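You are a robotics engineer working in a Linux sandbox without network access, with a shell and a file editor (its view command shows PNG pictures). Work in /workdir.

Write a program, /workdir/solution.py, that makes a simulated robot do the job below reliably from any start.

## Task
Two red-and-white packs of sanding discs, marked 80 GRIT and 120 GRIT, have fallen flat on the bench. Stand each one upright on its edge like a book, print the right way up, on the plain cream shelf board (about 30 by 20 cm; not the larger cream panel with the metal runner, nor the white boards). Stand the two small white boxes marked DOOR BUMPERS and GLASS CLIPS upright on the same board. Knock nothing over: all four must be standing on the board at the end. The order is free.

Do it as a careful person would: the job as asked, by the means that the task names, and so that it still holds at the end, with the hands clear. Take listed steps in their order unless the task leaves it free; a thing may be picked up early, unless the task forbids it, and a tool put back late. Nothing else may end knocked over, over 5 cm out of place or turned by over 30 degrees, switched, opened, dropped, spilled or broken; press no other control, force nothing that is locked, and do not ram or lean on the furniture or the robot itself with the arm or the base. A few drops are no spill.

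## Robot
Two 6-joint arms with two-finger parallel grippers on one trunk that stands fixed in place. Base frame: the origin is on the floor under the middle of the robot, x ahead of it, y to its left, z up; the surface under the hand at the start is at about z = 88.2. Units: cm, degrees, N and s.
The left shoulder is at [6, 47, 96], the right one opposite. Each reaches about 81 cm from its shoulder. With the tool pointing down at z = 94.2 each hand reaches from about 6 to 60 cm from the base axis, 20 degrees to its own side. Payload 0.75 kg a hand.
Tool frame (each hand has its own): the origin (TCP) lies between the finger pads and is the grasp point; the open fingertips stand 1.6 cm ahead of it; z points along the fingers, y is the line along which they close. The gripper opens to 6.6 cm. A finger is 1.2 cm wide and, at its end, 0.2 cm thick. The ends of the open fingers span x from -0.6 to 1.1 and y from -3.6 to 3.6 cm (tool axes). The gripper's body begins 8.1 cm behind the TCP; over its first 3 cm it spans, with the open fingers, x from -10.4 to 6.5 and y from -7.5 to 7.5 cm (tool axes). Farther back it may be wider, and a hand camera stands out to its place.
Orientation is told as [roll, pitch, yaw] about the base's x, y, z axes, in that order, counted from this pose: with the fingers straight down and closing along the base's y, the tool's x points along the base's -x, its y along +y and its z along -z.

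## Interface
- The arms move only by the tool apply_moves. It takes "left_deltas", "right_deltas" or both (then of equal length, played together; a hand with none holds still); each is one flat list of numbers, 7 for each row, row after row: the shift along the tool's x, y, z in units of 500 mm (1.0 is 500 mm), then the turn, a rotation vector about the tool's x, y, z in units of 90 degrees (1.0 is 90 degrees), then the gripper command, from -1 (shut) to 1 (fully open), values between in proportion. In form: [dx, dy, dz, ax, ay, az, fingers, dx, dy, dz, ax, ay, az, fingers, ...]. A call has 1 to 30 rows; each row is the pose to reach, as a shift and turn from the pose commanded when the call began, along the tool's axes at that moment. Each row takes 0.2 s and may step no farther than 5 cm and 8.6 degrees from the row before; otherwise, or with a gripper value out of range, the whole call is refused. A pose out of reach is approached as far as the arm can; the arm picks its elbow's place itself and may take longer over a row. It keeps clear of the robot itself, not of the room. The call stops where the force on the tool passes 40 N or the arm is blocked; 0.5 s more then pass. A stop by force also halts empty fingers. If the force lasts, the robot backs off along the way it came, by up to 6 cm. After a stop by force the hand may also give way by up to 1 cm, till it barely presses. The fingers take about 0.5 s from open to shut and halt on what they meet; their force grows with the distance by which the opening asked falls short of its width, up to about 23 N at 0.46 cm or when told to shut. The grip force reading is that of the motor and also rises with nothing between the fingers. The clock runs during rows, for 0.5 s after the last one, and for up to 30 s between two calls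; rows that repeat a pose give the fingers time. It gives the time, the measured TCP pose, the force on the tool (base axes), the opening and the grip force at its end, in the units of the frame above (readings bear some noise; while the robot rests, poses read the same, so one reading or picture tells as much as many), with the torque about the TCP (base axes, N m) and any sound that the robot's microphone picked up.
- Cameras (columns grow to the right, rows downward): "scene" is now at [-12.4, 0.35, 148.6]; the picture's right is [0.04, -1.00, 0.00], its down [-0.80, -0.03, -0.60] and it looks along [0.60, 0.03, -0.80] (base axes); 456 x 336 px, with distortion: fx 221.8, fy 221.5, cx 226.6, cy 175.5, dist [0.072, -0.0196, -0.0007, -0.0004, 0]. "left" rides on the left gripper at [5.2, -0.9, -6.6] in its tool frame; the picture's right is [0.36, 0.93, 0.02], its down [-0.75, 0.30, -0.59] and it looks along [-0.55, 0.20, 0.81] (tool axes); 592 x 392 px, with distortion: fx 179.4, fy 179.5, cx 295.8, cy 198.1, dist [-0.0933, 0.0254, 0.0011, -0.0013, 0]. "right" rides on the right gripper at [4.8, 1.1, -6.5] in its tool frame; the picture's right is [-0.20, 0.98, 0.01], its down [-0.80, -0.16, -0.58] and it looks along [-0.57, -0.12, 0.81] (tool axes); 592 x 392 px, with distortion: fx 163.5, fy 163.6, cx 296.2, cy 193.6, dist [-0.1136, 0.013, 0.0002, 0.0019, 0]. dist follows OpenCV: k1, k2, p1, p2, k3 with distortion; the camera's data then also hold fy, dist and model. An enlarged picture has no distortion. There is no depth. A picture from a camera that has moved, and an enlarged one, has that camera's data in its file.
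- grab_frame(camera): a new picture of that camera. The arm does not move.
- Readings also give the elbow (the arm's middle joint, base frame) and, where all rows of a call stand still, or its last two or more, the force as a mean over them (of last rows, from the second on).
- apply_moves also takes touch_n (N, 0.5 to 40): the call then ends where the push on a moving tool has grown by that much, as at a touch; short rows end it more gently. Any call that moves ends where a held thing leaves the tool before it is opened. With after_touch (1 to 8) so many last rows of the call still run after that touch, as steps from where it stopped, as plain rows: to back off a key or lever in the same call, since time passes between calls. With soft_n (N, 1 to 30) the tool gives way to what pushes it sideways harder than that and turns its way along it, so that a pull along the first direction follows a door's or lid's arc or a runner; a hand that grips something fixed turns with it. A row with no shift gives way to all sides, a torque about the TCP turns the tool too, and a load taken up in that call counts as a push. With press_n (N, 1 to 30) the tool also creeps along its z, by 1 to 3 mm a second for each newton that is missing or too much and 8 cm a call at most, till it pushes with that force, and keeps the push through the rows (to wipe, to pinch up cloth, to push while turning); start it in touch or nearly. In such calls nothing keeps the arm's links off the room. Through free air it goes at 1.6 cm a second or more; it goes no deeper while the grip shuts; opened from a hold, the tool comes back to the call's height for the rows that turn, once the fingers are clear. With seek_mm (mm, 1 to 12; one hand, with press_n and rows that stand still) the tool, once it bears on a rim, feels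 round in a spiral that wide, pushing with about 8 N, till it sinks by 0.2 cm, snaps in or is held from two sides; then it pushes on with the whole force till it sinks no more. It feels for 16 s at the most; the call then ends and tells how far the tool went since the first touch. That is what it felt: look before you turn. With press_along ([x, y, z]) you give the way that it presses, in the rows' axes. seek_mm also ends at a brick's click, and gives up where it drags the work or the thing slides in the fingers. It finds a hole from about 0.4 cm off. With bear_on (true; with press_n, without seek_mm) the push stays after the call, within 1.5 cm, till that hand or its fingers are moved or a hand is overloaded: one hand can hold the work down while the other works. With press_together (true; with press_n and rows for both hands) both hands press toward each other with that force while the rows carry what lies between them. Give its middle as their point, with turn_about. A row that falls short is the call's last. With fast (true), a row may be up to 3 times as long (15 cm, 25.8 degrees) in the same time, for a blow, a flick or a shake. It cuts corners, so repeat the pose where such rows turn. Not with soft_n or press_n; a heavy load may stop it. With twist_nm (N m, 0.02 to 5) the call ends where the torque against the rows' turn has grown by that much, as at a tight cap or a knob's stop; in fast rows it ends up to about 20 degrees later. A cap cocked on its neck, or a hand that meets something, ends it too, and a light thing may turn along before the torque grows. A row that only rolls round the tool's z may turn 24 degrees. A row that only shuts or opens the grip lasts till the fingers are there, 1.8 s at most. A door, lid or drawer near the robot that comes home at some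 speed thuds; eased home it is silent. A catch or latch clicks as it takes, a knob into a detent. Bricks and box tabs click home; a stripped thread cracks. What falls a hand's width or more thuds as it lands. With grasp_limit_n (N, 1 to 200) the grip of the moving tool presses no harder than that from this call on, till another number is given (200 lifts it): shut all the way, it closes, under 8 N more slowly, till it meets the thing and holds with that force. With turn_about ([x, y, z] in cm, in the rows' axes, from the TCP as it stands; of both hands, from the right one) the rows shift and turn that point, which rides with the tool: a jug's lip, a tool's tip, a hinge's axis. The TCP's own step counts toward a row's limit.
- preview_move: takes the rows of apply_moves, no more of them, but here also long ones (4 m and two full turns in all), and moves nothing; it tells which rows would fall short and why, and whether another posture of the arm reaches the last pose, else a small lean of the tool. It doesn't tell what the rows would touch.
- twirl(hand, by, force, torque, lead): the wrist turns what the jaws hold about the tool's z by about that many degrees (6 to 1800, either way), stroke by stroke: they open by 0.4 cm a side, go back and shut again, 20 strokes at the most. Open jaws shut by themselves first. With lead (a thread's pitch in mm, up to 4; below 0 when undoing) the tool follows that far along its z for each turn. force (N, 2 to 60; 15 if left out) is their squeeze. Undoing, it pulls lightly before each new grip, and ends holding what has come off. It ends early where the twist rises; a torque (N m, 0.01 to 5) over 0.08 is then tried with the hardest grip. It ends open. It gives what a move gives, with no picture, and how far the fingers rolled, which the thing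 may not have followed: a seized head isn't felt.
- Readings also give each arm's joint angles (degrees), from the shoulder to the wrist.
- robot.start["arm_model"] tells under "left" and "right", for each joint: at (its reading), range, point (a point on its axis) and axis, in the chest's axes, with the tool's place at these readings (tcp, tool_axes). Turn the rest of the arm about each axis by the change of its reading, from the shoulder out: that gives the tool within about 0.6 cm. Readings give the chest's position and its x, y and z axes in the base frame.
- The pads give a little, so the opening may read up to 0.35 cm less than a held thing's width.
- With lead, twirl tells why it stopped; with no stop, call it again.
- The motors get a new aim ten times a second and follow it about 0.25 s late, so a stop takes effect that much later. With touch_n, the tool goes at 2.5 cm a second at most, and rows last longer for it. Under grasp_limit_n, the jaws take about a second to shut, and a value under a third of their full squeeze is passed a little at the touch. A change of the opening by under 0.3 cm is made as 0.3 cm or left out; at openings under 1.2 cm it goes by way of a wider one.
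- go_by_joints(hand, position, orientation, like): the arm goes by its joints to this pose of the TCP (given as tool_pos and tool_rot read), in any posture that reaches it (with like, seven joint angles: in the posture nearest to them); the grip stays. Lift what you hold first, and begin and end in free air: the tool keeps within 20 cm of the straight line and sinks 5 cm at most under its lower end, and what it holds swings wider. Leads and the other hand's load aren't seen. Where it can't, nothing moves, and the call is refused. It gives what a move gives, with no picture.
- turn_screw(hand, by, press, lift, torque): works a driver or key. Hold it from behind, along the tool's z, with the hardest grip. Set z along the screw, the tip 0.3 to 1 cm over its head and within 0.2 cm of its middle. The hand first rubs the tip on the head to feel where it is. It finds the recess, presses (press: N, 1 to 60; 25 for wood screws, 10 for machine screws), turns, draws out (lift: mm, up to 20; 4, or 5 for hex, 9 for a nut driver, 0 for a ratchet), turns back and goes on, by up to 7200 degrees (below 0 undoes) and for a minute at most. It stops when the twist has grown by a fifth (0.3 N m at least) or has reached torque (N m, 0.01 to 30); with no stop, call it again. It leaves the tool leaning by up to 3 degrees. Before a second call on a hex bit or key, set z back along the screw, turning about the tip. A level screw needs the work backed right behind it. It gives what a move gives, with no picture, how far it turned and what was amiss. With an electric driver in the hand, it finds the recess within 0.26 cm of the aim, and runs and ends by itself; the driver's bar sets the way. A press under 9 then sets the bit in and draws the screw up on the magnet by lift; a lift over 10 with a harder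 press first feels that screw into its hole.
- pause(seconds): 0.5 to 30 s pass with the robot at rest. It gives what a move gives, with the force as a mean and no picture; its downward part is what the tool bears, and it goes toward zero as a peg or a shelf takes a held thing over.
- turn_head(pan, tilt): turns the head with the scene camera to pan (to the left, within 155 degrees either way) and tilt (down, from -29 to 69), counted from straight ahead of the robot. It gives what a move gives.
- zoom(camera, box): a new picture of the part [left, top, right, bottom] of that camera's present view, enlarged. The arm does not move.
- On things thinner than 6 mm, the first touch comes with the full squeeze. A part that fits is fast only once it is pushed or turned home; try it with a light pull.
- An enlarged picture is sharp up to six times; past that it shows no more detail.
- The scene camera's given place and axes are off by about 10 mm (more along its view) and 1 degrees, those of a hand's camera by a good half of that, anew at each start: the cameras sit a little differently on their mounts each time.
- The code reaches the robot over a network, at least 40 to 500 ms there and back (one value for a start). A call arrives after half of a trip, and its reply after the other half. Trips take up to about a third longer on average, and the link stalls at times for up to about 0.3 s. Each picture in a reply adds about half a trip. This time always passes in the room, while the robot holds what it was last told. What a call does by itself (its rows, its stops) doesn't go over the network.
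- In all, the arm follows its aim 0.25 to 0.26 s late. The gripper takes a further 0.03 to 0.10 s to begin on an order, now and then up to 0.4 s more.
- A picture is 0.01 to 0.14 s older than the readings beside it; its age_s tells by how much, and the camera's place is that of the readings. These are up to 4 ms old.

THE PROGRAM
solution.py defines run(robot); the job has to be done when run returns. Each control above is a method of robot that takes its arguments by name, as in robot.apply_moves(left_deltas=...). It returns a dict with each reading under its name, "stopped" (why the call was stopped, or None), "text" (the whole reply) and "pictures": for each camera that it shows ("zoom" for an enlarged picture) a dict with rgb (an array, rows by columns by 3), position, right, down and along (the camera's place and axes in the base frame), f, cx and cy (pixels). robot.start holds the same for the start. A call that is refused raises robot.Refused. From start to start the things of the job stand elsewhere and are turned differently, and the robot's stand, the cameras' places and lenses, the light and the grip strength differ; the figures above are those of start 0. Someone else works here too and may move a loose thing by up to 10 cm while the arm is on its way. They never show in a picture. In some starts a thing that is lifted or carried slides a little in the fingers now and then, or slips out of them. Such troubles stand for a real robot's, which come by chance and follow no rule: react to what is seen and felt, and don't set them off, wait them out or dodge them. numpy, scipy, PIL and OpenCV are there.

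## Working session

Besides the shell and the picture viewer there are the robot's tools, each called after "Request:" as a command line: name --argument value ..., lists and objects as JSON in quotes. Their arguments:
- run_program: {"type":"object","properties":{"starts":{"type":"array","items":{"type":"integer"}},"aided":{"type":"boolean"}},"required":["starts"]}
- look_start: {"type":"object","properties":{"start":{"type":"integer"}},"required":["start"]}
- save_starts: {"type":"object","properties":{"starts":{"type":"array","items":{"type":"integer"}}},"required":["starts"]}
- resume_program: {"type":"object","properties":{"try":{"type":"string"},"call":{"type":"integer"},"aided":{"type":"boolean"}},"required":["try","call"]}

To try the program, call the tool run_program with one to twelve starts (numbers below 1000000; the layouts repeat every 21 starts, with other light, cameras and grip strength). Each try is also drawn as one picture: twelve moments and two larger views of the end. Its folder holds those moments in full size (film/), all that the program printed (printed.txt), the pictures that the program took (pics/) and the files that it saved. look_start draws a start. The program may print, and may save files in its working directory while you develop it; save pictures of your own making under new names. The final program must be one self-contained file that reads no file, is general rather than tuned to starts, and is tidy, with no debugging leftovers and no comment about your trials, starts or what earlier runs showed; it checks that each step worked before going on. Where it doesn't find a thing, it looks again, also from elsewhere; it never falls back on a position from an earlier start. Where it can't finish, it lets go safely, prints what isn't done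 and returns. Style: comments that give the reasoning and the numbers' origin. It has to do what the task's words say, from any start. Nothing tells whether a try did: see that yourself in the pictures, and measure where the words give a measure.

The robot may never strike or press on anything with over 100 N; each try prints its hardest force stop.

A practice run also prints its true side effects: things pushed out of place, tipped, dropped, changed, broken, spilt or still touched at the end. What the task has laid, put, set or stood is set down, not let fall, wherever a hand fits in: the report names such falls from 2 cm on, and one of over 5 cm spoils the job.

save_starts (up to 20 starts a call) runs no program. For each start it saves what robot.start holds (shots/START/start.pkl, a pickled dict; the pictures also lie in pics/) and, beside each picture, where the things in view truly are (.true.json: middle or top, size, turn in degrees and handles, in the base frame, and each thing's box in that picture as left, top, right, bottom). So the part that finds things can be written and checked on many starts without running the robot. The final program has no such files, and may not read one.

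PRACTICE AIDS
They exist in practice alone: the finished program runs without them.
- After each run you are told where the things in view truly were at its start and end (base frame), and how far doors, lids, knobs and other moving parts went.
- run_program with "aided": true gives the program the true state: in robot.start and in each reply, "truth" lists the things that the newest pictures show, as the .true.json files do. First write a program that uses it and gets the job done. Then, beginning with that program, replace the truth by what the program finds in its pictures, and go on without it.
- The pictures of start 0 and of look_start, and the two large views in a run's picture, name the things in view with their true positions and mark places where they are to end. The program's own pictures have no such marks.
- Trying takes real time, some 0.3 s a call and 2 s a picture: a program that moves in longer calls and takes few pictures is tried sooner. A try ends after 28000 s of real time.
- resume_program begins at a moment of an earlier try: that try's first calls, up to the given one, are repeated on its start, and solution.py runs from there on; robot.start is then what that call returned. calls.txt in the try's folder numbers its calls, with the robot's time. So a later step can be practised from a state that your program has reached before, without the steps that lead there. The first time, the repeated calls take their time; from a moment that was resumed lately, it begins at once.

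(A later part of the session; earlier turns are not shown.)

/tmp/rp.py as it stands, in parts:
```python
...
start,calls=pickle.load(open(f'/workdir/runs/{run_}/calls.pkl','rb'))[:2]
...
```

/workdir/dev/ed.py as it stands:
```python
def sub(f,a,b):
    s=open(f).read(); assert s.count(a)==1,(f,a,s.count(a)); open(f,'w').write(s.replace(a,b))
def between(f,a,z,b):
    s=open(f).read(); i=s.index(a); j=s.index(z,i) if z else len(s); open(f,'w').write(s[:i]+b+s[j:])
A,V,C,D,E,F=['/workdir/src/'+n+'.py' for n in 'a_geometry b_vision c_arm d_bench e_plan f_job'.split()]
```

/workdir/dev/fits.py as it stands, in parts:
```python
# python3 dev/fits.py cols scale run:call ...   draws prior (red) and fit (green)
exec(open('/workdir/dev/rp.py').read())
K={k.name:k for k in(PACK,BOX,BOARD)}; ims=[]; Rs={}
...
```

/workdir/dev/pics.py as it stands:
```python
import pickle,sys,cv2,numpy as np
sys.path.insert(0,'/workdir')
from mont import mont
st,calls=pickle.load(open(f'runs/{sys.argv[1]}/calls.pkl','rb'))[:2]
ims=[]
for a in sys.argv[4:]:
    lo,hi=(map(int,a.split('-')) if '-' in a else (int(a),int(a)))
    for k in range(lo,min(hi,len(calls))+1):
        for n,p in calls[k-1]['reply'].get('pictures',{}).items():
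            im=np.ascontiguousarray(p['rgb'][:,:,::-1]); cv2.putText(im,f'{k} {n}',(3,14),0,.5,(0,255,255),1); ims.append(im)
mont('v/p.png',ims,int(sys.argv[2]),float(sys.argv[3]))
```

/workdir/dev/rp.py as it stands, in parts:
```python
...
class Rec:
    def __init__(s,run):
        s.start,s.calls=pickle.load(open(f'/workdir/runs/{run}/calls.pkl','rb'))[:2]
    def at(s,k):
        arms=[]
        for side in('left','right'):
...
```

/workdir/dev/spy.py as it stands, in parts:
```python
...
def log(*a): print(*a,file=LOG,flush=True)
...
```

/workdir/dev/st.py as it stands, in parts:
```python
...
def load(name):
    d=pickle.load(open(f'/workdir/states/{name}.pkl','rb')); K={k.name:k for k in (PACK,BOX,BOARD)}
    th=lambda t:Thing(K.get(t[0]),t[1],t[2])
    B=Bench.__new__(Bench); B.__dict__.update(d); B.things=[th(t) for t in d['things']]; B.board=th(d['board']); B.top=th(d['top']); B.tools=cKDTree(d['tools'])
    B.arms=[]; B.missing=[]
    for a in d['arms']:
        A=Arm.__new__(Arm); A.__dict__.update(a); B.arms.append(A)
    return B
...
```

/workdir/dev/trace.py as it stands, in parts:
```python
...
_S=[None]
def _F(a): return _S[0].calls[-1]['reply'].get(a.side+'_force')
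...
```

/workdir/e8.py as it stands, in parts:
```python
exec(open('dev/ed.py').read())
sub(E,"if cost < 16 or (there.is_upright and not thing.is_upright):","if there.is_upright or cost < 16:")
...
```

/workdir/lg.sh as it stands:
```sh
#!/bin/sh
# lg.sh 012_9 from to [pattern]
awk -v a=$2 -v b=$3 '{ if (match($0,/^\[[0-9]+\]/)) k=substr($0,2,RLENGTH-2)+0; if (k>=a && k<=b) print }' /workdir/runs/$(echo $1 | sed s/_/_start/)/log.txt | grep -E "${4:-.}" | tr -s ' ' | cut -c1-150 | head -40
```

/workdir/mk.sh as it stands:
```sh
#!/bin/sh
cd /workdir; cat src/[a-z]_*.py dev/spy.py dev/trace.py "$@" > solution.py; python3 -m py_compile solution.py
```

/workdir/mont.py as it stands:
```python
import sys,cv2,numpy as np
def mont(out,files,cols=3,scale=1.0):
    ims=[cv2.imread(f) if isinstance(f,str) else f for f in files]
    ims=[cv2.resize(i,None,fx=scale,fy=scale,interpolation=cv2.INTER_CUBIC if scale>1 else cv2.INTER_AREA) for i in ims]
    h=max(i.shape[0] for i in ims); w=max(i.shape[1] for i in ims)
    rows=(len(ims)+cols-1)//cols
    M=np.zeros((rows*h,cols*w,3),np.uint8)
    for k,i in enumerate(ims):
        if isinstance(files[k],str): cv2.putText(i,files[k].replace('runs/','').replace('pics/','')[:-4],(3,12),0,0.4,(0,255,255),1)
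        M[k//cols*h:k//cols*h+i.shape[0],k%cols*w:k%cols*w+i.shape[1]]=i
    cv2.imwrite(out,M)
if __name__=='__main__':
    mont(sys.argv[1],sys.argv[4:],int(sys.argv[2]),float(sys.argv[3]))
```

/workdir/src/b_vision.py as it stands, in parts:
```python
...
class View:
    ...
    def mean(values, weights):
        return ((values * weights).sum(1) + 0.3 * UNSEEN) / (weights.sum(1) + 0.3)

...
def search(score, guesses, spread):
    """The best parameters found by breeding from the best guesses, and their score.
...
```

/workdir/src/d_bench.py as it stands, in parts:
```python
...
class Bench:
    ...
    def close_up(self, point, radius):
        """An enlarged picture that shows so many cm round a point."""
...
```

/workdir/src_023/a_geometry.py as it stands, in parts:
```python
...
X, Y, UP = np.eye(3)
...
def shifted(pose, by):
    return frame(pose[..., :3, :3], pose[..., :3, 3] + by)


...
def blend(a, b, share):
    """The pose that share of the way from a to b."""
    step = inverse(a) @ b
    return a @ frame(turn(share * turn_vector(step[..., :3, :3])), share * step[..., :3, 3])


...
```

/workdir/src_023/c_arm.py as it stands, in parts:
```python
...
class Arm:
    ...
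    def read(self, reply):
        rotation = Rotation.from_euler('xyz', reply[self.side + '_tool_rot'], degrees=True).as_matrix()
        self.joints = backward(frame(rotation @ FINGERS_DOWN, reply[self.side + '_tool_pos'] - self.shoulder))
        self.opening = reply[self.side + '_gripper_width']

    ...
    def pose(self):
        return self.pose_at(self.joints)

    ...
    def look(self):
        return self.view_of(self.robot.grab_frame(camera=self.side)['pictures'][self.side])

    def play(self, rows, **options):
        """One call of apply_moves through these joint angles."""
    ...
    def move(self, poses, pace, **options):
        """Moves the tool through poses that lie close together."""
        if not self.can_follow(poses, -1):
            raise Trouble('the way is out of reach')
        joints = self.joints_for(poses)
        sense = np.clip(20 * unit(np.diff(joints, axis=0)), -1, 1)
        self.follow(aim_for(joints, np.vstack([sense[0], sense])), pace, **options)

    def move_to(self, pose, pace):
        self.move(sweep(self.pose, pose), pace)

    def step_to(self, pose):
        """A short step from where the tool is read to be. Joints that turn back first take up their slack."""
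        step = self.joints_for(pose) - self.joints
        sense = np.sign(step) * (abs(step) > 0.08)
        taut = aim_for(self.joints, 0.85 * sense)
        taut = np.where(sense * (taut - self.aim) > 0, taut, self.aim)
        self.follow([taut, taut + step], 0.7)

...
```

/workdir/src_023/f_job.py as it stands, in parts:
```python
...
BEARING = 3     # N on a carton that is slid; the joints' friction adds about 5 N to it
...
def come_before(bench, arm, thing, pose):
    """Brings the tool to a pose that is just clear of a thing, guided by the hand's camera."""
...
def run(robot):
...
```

View /workdir/runs/024_start2102/film.png

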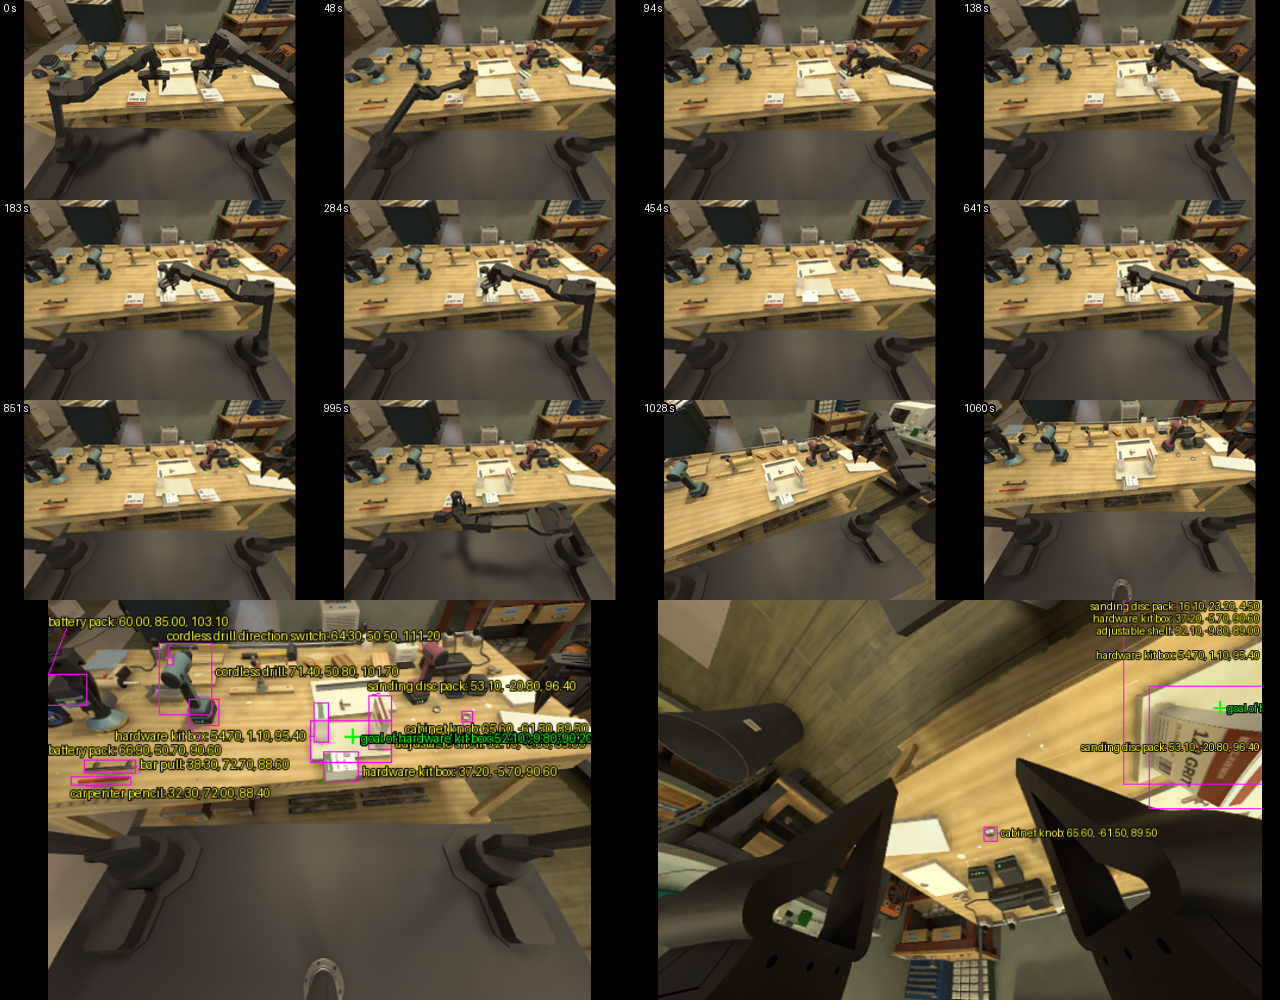

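```bash
cd /workdir && ./lg.sh 024_2102 0 405 "> |TROUBLE|plan_|find T" | cut -c1-150
```

```text
[11] find True<small [38.8 -3.07 91.75] yaw -175.8 up [-0.26 0.97 0. ]>[ 8.93 4.97 10.88]
[11] > slide <small [38.8 -3.07 91.75] yaw -175.8 up [-0.26 0.97 0. ]> <right [-2.89 -0.35 0. ] cost 5.3>
[28] > slide <small [38.13 -4.41 91.75] yaw -175.5 up [-0.26 0.97 0. ]> <right [-2.06 -0.25 0. ] cost 5.3>
[45] > slide <small [38.17 -4.59 91.75] yaw -175.6 up [-0.26 0.97 0. ]> <right [-2.08 -0.25 0. ] cost 5.3>
[62] > slide <small [38.18 -4.66 91.75] yaw -175.5 up [-0.26 0.97 0. ]> <right [-2.08 -0.25 0. ] cost 5.3>
[79] > slide <small [38.22 -4.66 91.75] yaw -175.3 up [-0.25 0.97 0. ]> <right [-2.12 -0.26 0. ] cost 5.3>
[96] > slide <small [38.38 -6.39 91.75] yaw -175.4 up [-0.25 0.97 0. ]> <right [-2.08 -0.25 0. ] cost 5.3>
[117] > slide <small [38.69 -6.46 91.76] yaw -175.5 up [-0.25 0.97 0. ]> <right [-2.37 -0.29 0. ] cost 5.3>
[135] > slide <small [38.91 -6.44 91.76] yaw -175.7 up [-0.25 0.97 0. ]> <right [-2.59 -0.31 0. ] cost 5.3>
[152] > slide <small [38.51 -4.49 91.76] yaw -175.6 up [-0.25 0.97 0. ]> <right [-2.43 -0.29 0. ] cost 5.3>
[169] > slide <small [38.35 -6.2 91.76] yaw -175.6 up [-0.25 0.97 0. ]> <right [-2.06 -0.25 0. ] cost 5.3>
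[186] > slide <small [38.27 -5.65 91.76] yaw -174.1 up [-0.25 0.97 -0. ]> <right [-2.06 -0.25 0. ] cost 5.3>
[203] > slide <small [38.33 -5.69 91.76] yaw -175.6 up [-0.25 0.97 -0. ]> <right [-2.1 -0.25 0. ] cost 5.3>
[220] > slide <small [38.37 -6.04 91.76] yaw -175.4 up [-0.25 0.97 -0. ]> <right [-2.11 -0.25 0. ] cost 5.3>
[237] > slide <small [38.42 -6.33 91.76] yaw -175.3 up [-0.25 0.97 -0. ]> <right [-2.12 -0.26 0. ] cost 5.3>
[255] > slide <small [36.15 -4.53 91.76] yaw -173.4 up [-0.25 0.97 -0. ]> <right [-0.09 -0.01 0. ] cost 5.3>
[272] > slide <small [36.15 -4.53 91.75] yaw -173.4 up [-0.25 0.97 -0. ]> <right [-0.09 -0.01 0. ] cost 5.3>
[289] > slide <small [36.15 -4.53 91.75] yaw -173.4 up [-0.25 0.97 0. ]> <right [-0.1 -0.01 0. ] cost 5.3>
[306] > slide <small [36.16 -4.53 91.75] yaw -173.5 up [-0.25 0.97 0. ]> <right [-0.11 -0.01 0. ] cost 5.3>
[325] > slide <small [36.15 -4.51 91.75] yaw -173.5 up [-0.25 0.97 0. ]> <right [-0.1 -0.01 0. ] cost 5.3>
[342] > slide <small [36.16 -4.5 91.75] yaw -173.5 up [-0.25 0.97 0. ]> <right [-0.11 -0.01 0. ] cost 5.3>
[359] > slide <pack [ 42.28 -33.53 89.44] yaw -83.1 up [ 0. 1. -0.]> <right [-1.95 -0.24 0. ] cost 1.9>
[376] plan_placing (<right slant 35 tip [0. 4.15] pitch 12 cost 2.6>, arr(37, 4, 4))
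[376] > take <pack [ 40.78 -33.64 89.44] yaw -83.8 up [ 0. 1. -0.]> <right slant 35 tip [0. 4.15] pitch 12 cost 2.6>
[400] plan_placing (<right slant 37 tip [-0.11 5.44] pitch 82 cost 0.0>, arr(3, 4, 4))
```

```bash
cd /workdir && ./lg.sh 024_2102 12 45 "hand|move|step|small" | cut -c1-150 | head -22; echo ...;  ./lg.sh 024_2102 415 470 "> |hand|move|step|grip|#|TROU|plan|sight" | cut -c1-150;  python3 dev/pics.py 024_start2102 4 1 16-17 28-28 33-34 45-45 236-237 249-249 254-255 272-272 | tail -3
```

```text
[13] fit_near hand small sight/g support 0.99 [-0.22 0.16 0.32] [-0.3 1.3 0.4]
[14] fit_near scene small look_at/sight support 0.88 [-0.07 0.02 0.09] [-0.4 0.1 -0.1]
[15] move [-0.03 -0.19 -0.09] [-0.7 0.2 0.2] F [-3.0, -3.3, 2.7] w 6.55 q [53. 28. 68. -2. 70. 17.]
[16] fit_near hand small sight/g support 0.94 [-0.14 -0.14 -0.01] [-0.3 0.5 0.3]
[17] fit_near scene small look_at/sight support 0.88 [-0.14 0.02 0.13] [-0. -1.5 -0.1]
[18] step_to [0.1 0.2 0.67] [ 0.8 -0.3 -0.2] F [11.8, 16.4, 7.7] w 6.53 z 96.74
[20] move [-0.41 0.54 0.01] [ 1.3 -0.7 0.8] F [6.9, 17.1, 8.3] w 6.51 q [56. 24. 77. -3. 63. 21.]
[21] move [-0. 0.04 -1.17] [ 0.1 -0. 0.1] F [1.3, 0.2, -8.1] w 6.55 q [56. 23. 75. -3. 66. 20.]
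[27] fit_near scene small look_at/follow support 0.98 [ 0.01 0. -0. ] [ 0. -0. 0.]
[28] fit_near scene small look_at/follow support 0.83 [ 2.21 -0.99 0. ] [-0. 0. 0.2]
[28] > slide <small [38.13 -4.41 91.75] yaw -175.5 up [-0.26 0.97 0. ]> <right [-2.06 -0.25 0. ] cost 5.3>
[30] fit_near hand small sight/g support 0.98 [ 0.09 0.04 -0.06] [-0.6 1.8 -0.4]
[31] fit_near scene small look_at/sight support 0.88 [ 0.03 -0.04 -0.06] [-0.5 -0. -0.6]
[32] move [-0.07 -0.02 0.06] [-0.3 0.2 -0.1] F [1.1, 2.4, 5.1] w 6.55 q [52. 26. 71. -2. 69. 17.]
[33] fit_near hand small sight/g support 0.95 [-0.17 -0.03 -0. ] [-0.4 0.8 -0.2]
[34] fit_near scene small look_at/sight support 0.89 [-0.04 -0.02 0.03] [-0.3 -0.1 -0.4]
[35] step_to [0.25 0.25 0.49] [ 1. -1.1 0.5] F [8.1, 14.6, 13.7] w 6.51 z 96.56
[37] move [-0.51 0.55 0.11] [ 1.5 -0.5 0.9] F [5.7, 16.7, 8.5] w 6.51 q [55. 22. 79. -2. 63. 19.]
[38] move [-0.03 -0.16 -1.08] [-0. -0. 0.1] F [1.1, 0.5, -8.5] w 6.55 q [55. 21. 77. -2. 66. 19.]
[44] fit_near scene small look_at/follow support 0.98 [ 0.01 -0. -0. ] [ 0. -0. 0.]
[45] fit_near scene small look_at/follow support 0.85 [2.1 0.06 0. ] [-0. 0. -0.1]
[45] > slide <small [38.17 -4.59 91.75] yaw -175.6 up [-0.26 0.97 0. ]> <right [-2.08 -0.25 0. ] cost 5.3>
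...
[415] grip F [-7.9, -4.5, -6.0] w 6.55
[416] move [0. 0.01 0.61] [ 0.5 -0.4 0. ] F [7.6, 4.9, -2.3] w 6.55 q [ 37. 2. 87. -14. 58. -144.]
[424] > slide <pack [36.81 21.2 89.46] yaw -88.7 up [ 0. 1. -0.]> <left [-3.09 -0.37 0. ] cost 2.2>
[426] fit_near hand pack sight/g support 1.00 [-0.12 0.57 0.08] [0.9 1. 0.4]
[427] fit_near scene pack look_at/sight support 0.93 [ 0.01 0. -0. ] [ 0. 0. -0.1]
[428] move [-0.01 0.25 -0.11] [-0.1 0.1 0.3] F [0.2, -0.7, 5.7] w 6.58 q [-40. 16. 93. 3. 72. -47.]
[429] fit_near hand pack sight/g support 0.99 [-0.08 0.05 -0.04] [ 0.1 -0. -0.2]
[430] fit_near scene pack look_at/sight support 0.97 [0. 0.01 0. ] [ 0. -0. 0.]
[431] step_to [ 0.08 0.19 -0.33] [0.4 0.3 0.1] F [-6.3, 5.0, 0.3] w 6.58 z 93.07
[432] step_to [-0.13 -0.08 -0.34] [0.1 0.4 0.1] F [4.5, -3.7, -4.4] w 6.58 z 93.06
[433] step_to [ 0.21 0.1 -0.19] [0.2 0. 0.1] F [-1.4, 1.3, -9.3] w 6.58 z 93.21
[434] step_to [ 0.11 -0. 0.03] [-0.1 0.1 0. ] F [3.9, -1.7, 6.9] w 6.58 z 92.63
[436] move [0.65 0.11 0.02] [-0.6 -1.4 -0.2] F [16.4, -9.6, 10.7] w 6.58 q [-43. 13. 99. 4. 67. -49.]
[437] move [ 0.09 0.03 -1.15] [ 0.1 0.3 -0.1] F [-1.3, 0.8, -9.9] w 6.58 q [-43. 12. 97. 4. 71. -49.]
[444] plan_placing (<right slant -28 tip [3.52 4.17] pitch 12 cost 5.3>, arr(26, 4, 4))
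[444] > take <pack [34.34 20.9 89.46] yaw -88.8 up [-0. 1. -0.]> <right slant -28 tip [3.52 4.17] pitch 12 cost 5.3>
[447] fit_near hand pack sight/g support 0.94 [-3.52 0.23 0.59] [2.4 0.1 4.5]
[448] fit_near scene pack look_at/sight support 0.95 [-0. 0.02 -0.01] [-0. 0. -0.]
[449] move [ 0.1 0.07 -0.14] [-0.1 -0. -0.3] F [-0.4, 3.1, 4.2] w 6.55 q [ 87. 48. 74. -93. 59. 36.]
[450] fit_near hand pack sight/g support 0.00 [ 0.22 -0.02 -0.24] [ 0. 0.3 -0.4]
[451] fit_near scene pack look_at/sight support 0.00 [1.18 0.37 0. ] [ 0. -0. 0.4]
[451] TROUBLE in sight it has been moved
```

View /workdir/v/p.png

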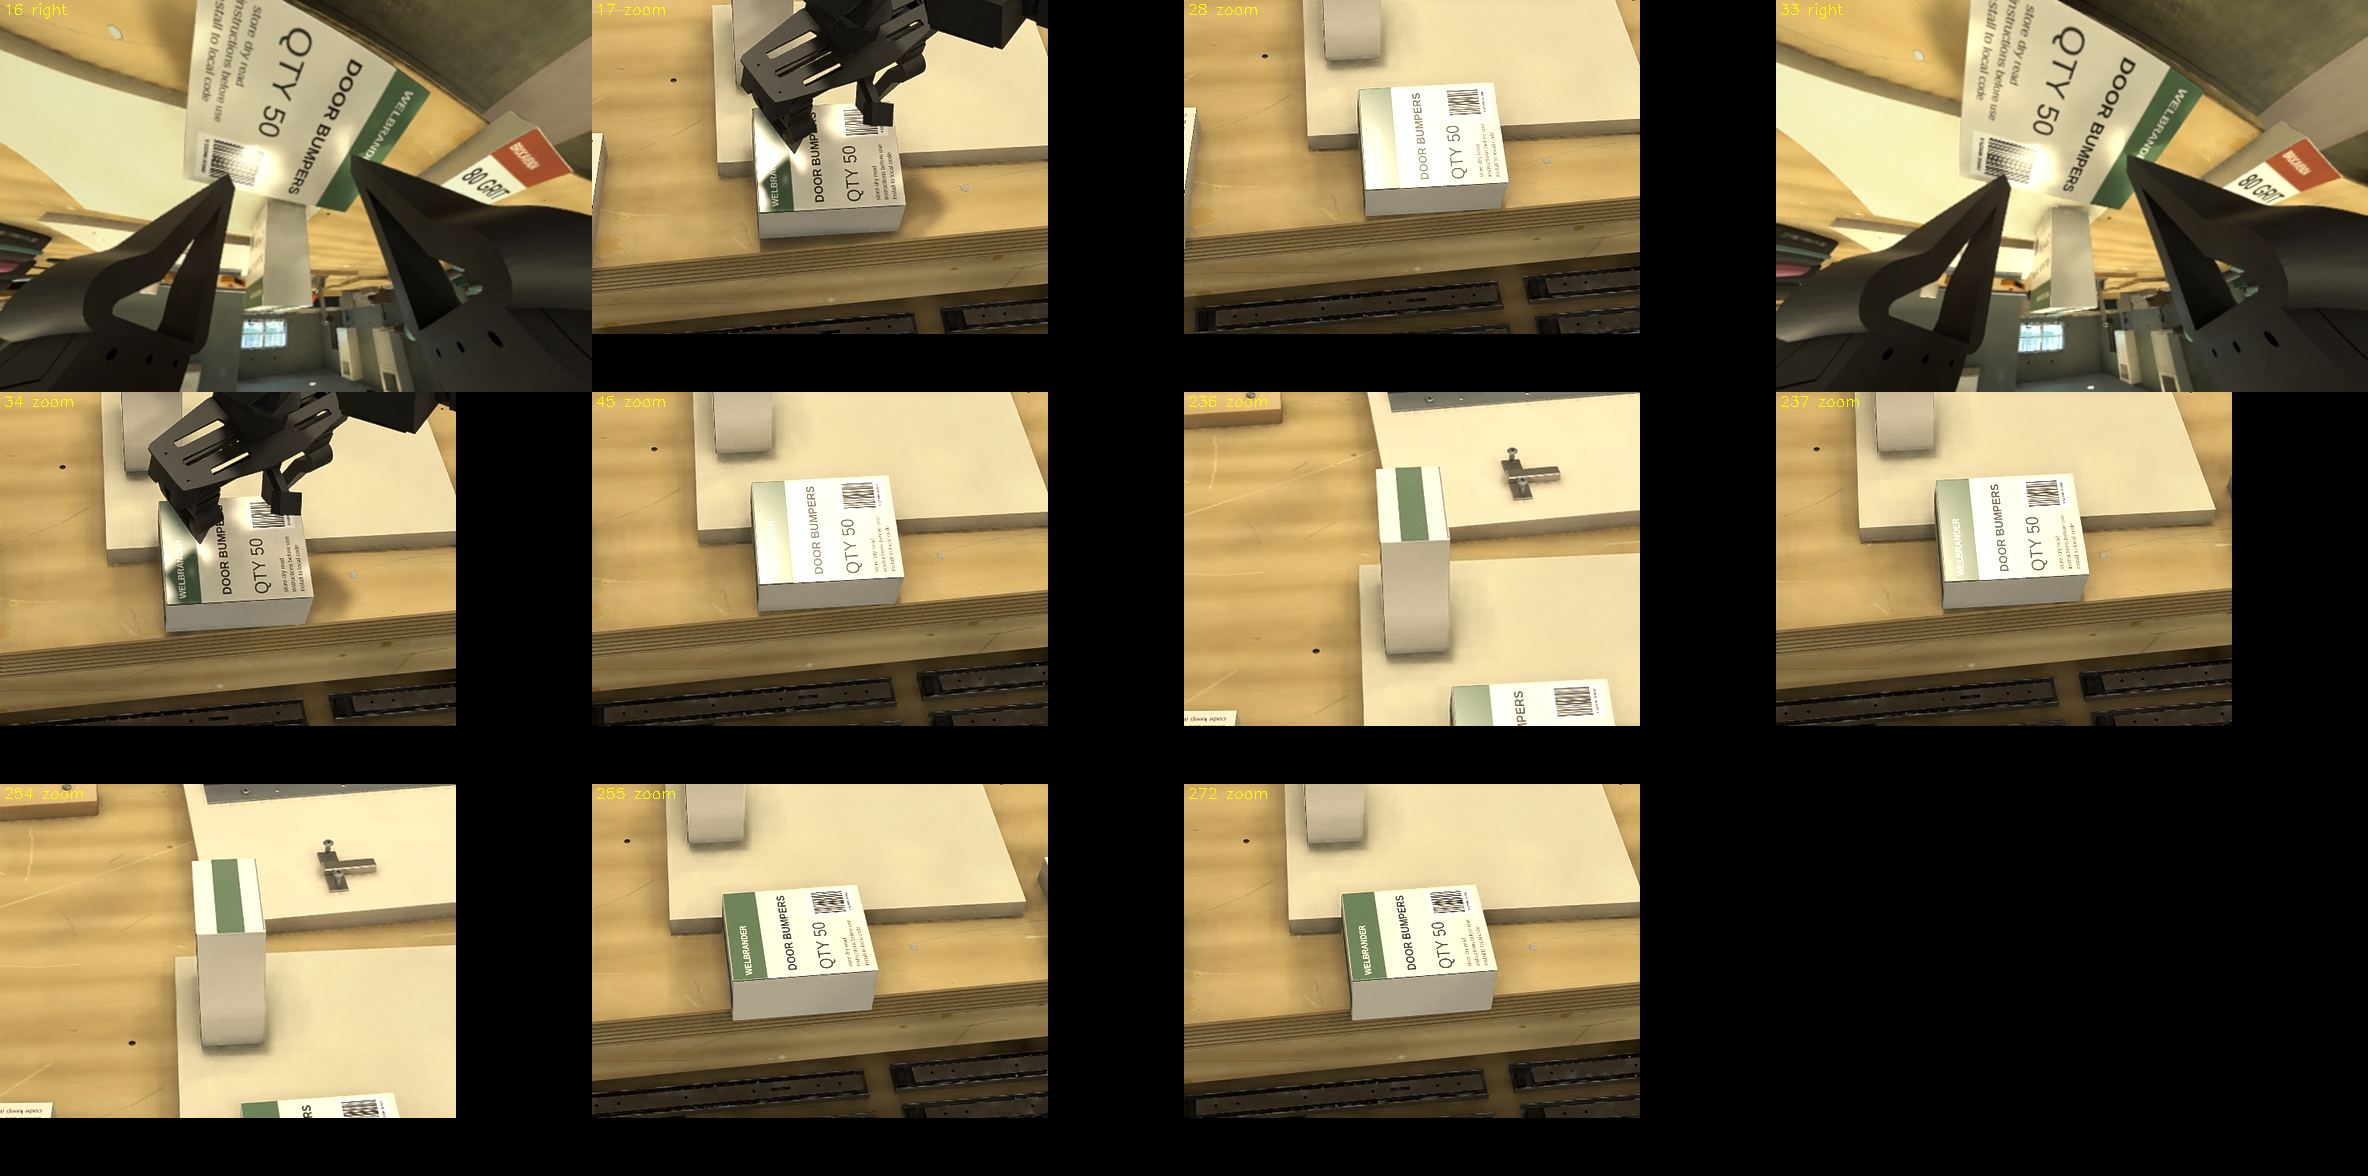

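```bash
cd /workdir && python3 - <<'E'
exec(open('dev/ed.py').read())
sub('/workdir/dev/rp.py',"        s.start,s.calls=pickle.load(open(f'/workdir/runs/{run}/calls.pkl','rb'))[:2]\n","""        s.start,s.calls=pickle.load(open(f'/workdir/runs/{run}/calls.pkl','rb'))[:2]
        if 'scene' not in s.start.get('pictures',{}) or 'arm_model' not in s.start or run.startswith('024'): s.start=pickle.load(open(f'/workdir/runs/023{run[3:]}/calls.pkl','rb'))[0]
""")
E
cat dev/fits.py; python3 dev/fits.py 2 1.5 024_2102:447,448,450,451; ./lg.sh 024_2102 0 460 "hand.*sight" | awk '{print $1,$4,$7,$8,$9,$10,$11,$12,$13,$14,$15}' | tail -8; grep -E "^\[(3[6-9][0-9])\].*hand.*sight" runs/024_start2102/log.txt | cut -c1-120; grep -E "^\[255\]" runs/024_start2102/log.txt | cut -c1-150
```

```text
# python3 dev/fits.py cols scale run:call ...   draws prior (red) and fit (green)
exec(open('/workdir/dev/rp.py').read())
K={k.name:k for k in(PACK,BOX,BOARD)}; ims=[]; Rs={}
for a in sys.argv[3:]:
    run,ks=a.split(':'); run=run.replace('_','_start'); R=Rec(run); F=pickle.load(open(f'/workdir/runs/{run}/calls.pkl','rb'))[2]
    for k in map(int,ks.split(',')):
        v,im=R.view(k); txt=f'{run} {k}'
        im[v.clear<.5]=im[v.clear<.5]*.7+(75,0,0)
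        for n,hand,kind,size,pose,sig,axes,(p,sup) in F:
            if n==k:
                draw(im,v,K[kind],inverse(v.pose)@pose,size,(0,0,255)); draw(im,v,K[kind],inverse(v.pose)@p,size)
                txt+=f' s{sup:.2f} c{colour_score(v,K[kind],size,(inverse(v.pose)@p)[None])[0]:.2f}'
        cv2.putText(im,txt,(3,14),0,.5,(0,255,255),1); ims.append(im)
mont('/workdir/v/p.png',ims,int(sys.argv[1]),float(sys.argv[2]))
[291] small 0.97 [-1.92 -0.12 -0.2 ] [-0.3 11.1 0.1] 
[294] small 0.52 [ 0.02 0.16 -0.03] [ 0.1 0.9 -2.1]
[308] small 0.99 [-1.71 -0.02 -0.06] [-0.2 10.7 0.2]  
[311] small 0.58 [ 0.03 0.17 -0.15] [ 0.2 1.2 -1.9]
[327] small 0.97 [-1.65 -0.05 -0.18] [-0.4 10.2 0.1]  
[330] small 0.52 [ 0.04 0.12 -0.01] [ 0.6 0.6 -2.3]
[344] small 0.97 [-1.81 -0.18 -0.11] [-0.6 10.9 0.2]  
[347] small 0.36 [ 0.05 0.25 -0.1 ] [ 0.8 0.4
[361]   fit_near hand pack  sight/g support 0.97 [-1.17 -1.55  0.3 ] [-2.4 -2.7  0.2]
[364]   fit_near hand pack  sight/g support 0.99 [ 0.17 -0.07 -0.02] [-1.  -1.9  0.8]
[378]   fit_near hand pack  sight/g support 0.97 [-0.15  2.29  0.02] [ 3.6 -2.   4.6]
[381]   fit_near hand pack  sight/g support 0.88 [-0.39  0.15 -0.13] [ 1.7  0.4 -0. ]
[255]   fit_near scene small look_at/follow support 0.82 [-0.15  2.06 -0.  ] [0.  0.  1.9]
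[255] > slide  <small [36.15 -4.53 91.76] yaw -173.4 up [-0.25  0.97 -0.  ]> <right [-0.09 -0.01  0.  ] cost 5.3>
```

View /workdir/v/p.png

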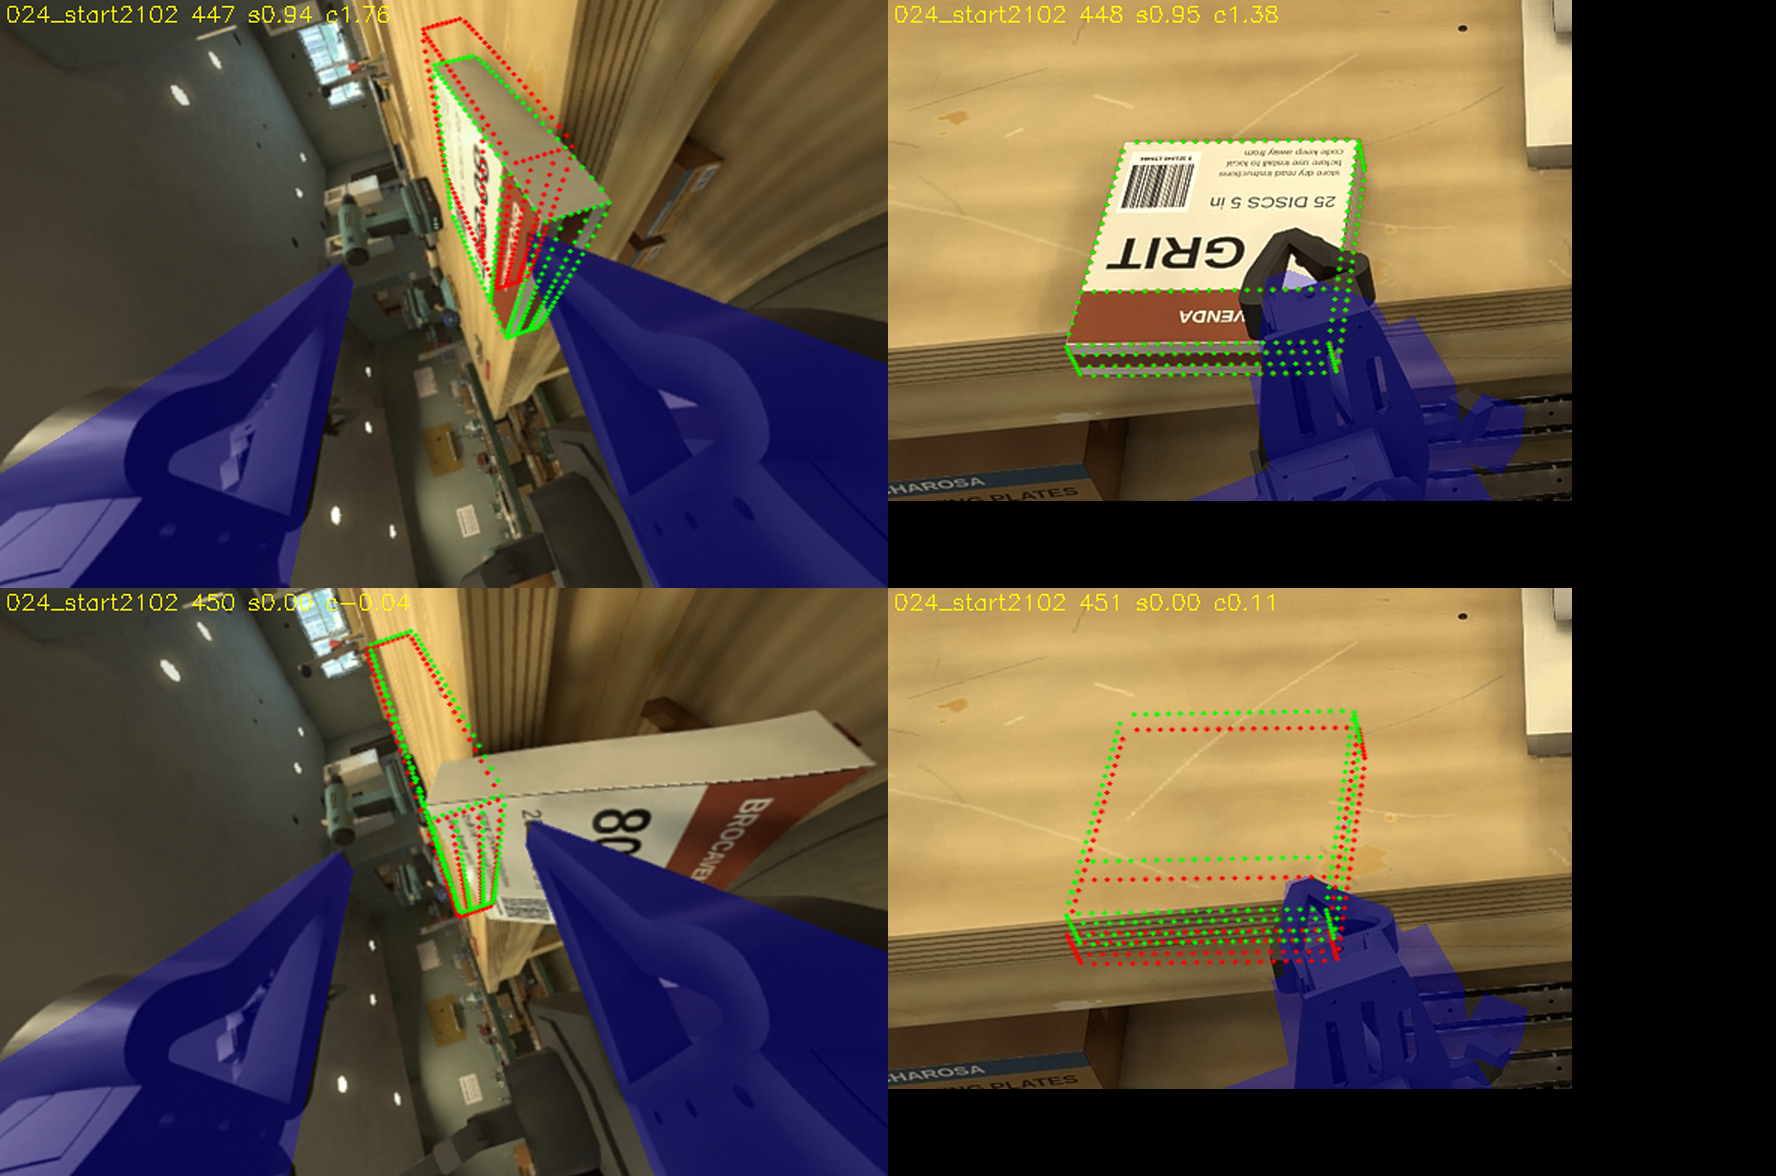

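```bash
cd /workdir && cat > dev/exp3.py <<'E'
def slide(bench, thing, shove):
    arm = shove.arm
    come_before(bench, arm, thing, shifted(shove.way[0], UP))
    arm.step_to(shifted(shove.way[0], 0.2 * UP))
    def snap(t): bench.close_up(thing.middle,8); arm.look(); log(f'[{len(_S[0].calls)}] snap',t,arm.pose[:3,3],_F(arm),_S[0].calls[-3]['reply']['text'][-200:].replace('\n',' '))
    snap('touch')
    arm.play(np.array([arm.aim] * 8), press_n=BEARING); snap('pressed')
    way=np.array([blend(shove.way[0],shove.way[-1],t) for t in np.linspace(0,1,4)])
    for k in range(3):
        arm.move(way[k:k+2], 0.6, press_n=BEARING); snap(k)
    arm.move_to(shifted(arm.pose, 3 * UP), 1.0); snap('up')
    raise SystemExit
_run=run
def run(robot):
    try: _run(robot)
    except SystemExit: pass
E
./mk.sh dev/resume.py dev/exp3.py; python3 - <<'E'
import re,glob,numpy as np
E=[]
for f in sorted(glob.glob('/workdir/runs/01[5-9]_*/log.txt')+glob.glob('/workdir/runs/02[0-3]_*/log.txt')):
    L=open(f).read().splitlines()
    for i,l in enumerate(L):
        if '> take' in l and '<pack' in l:
            m=re.search(r'hand .* support ([\d.]+) \[(.*?)\]',' '.join(L[i+1:i+3]))
            if m and float(m[1])>.7: E.append(np.array(m[2].split(),float))
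E=np.array(E); print(len(E),E.mean(0),E.std(0),np.sort(E[:,0])[:6],np.sort(E[:,2])[-6:])
E
```

```text
141 [ 1.73758865e-02 -6.66666667e-03 -7.09219858e-05] [0.18300349 0.09208127 0.00188177] [-0.02 -0.01 -0.01 -0.01 -0.01 -0.01] [ 0.    0.    0.   -0.    0.01  0.01]
```

Request:
resume_program --try "023_start2102" --call 97

```text
start 2102: the program ran to its end; ended at 200 s after 35 calls; force stops 0; side effects: kit box tipped; picture: runs/025_start2102/film.png
truly, at the start (base frame, cm): sanding disc pack middle [36.6, 20.0, 89.5], turned -89.0 degrees; adjustable shelf middle [51.8, -9.9, 89.0], turned -86.0 degrees; sanding disc pack middle [41.6, -34.6, 89.5], turned -84.0 degrees; hardware kit box middle [56.9, -33.8, 93.6], turned -155.0 degrees; hardware kit box middle [69.5, 13.5, 93.6], turned 13.0 degrees
truly, at the end (base frame, cm): sanding disc pack middle [36.6, 20.0, 89.5], turned -89.0 degrees; adjustable shelf middle [51.9, -9.9, 89.0], turned -86.0 degrees; sanding disc pack middle [41.6, -34.6, 89.5], turned -84.0 degrees; hardware kit box middle [38.0, -6.8, 91.6], turned -176.0 degrees; hardware kit box middle [54.5, 1.0, 95.4], turned 4.0 degrees; cordless drill direction switch middle [64.3, 50.5, 111.2], turned to -25.0 degrees (shut -25.0, open 25.0); carpenter pencil middle [32.3, 72.0, 88.4], turned 96.0 degrees; bar pull middle [38.3, 72.7, 88.6], turned -84.0 degrees; front hinge plate screw middle [70.9, -8.6, 91.5], slid to 0.0 (shut 0.0, open 1.2); cordless drill middle [71.4, 50.8, 101.7], turned 2.0 degrees; hinge mounting plate middle [73.4, -9.3, 90.2], slid to -0.0 (shut 0.0, open 1.2); back hinge plate screw middle [75.6, -7.9, 91.5], slid to 0.0 (shut 0.0, open 1.2); battery pack middle [66.9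, 50.7, 90.6], turned 2.0 degrees; battery pack middle [60.0, 85.0, 103.1], turned -164.0 degrees
truly, parts that move: cordless drill direction switch turns from -25 (shut) to 25 (open) degrees: -25 at the start, -25 to -25 on the way, -25 at the end; front hinge plate screw slides from 0 (shut) to 12 (open) mm: 0 at the start, 0 to 0 on the way, 0 at the end; hinge mounting plate slides from 0 (shut) to 12 (open) mm: -0 at the start, -0 to -0 on the way, -0 at the end; back hinge plate screw slides from 0 (shut) to 12 (open) mm: 0 at the start, 0 to 0 on the way, 0 at the end
```

```bash
cd /workdir && grep snap runs/025_start2102/log.txt | cut -c1-100; python3 dev/pics.py 025_start2102 4 .8 19-40 | tail -3
```

```text
[20] snap touch [39.84 -2.64 96.6 ] None joints allow a turn about the tool's z of: [150.0, -190.0] 
[23] snap pressed [39.61 -2.47 96.55] None joints allow a turn about the tool's z of: [150.0, -190.0
[26] snap 0 [39.08 -3.05 96.46] None  right joints allow a turn about the tool's z of: [150.0, -190.
[29] snap 1 [38.24 -3.14 96.26] None 120.59] right joints allow a turn about the tool's z of: [150.0
[32] snap 2 [37.31 -3.3  96.01] None  121.0] right joints allow a turn about the tool's z of: [150.0
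[35] snap up [37.33 -3.26 98.14] None 121.11] right joints allow a turn about the tool's z of: [150.
```

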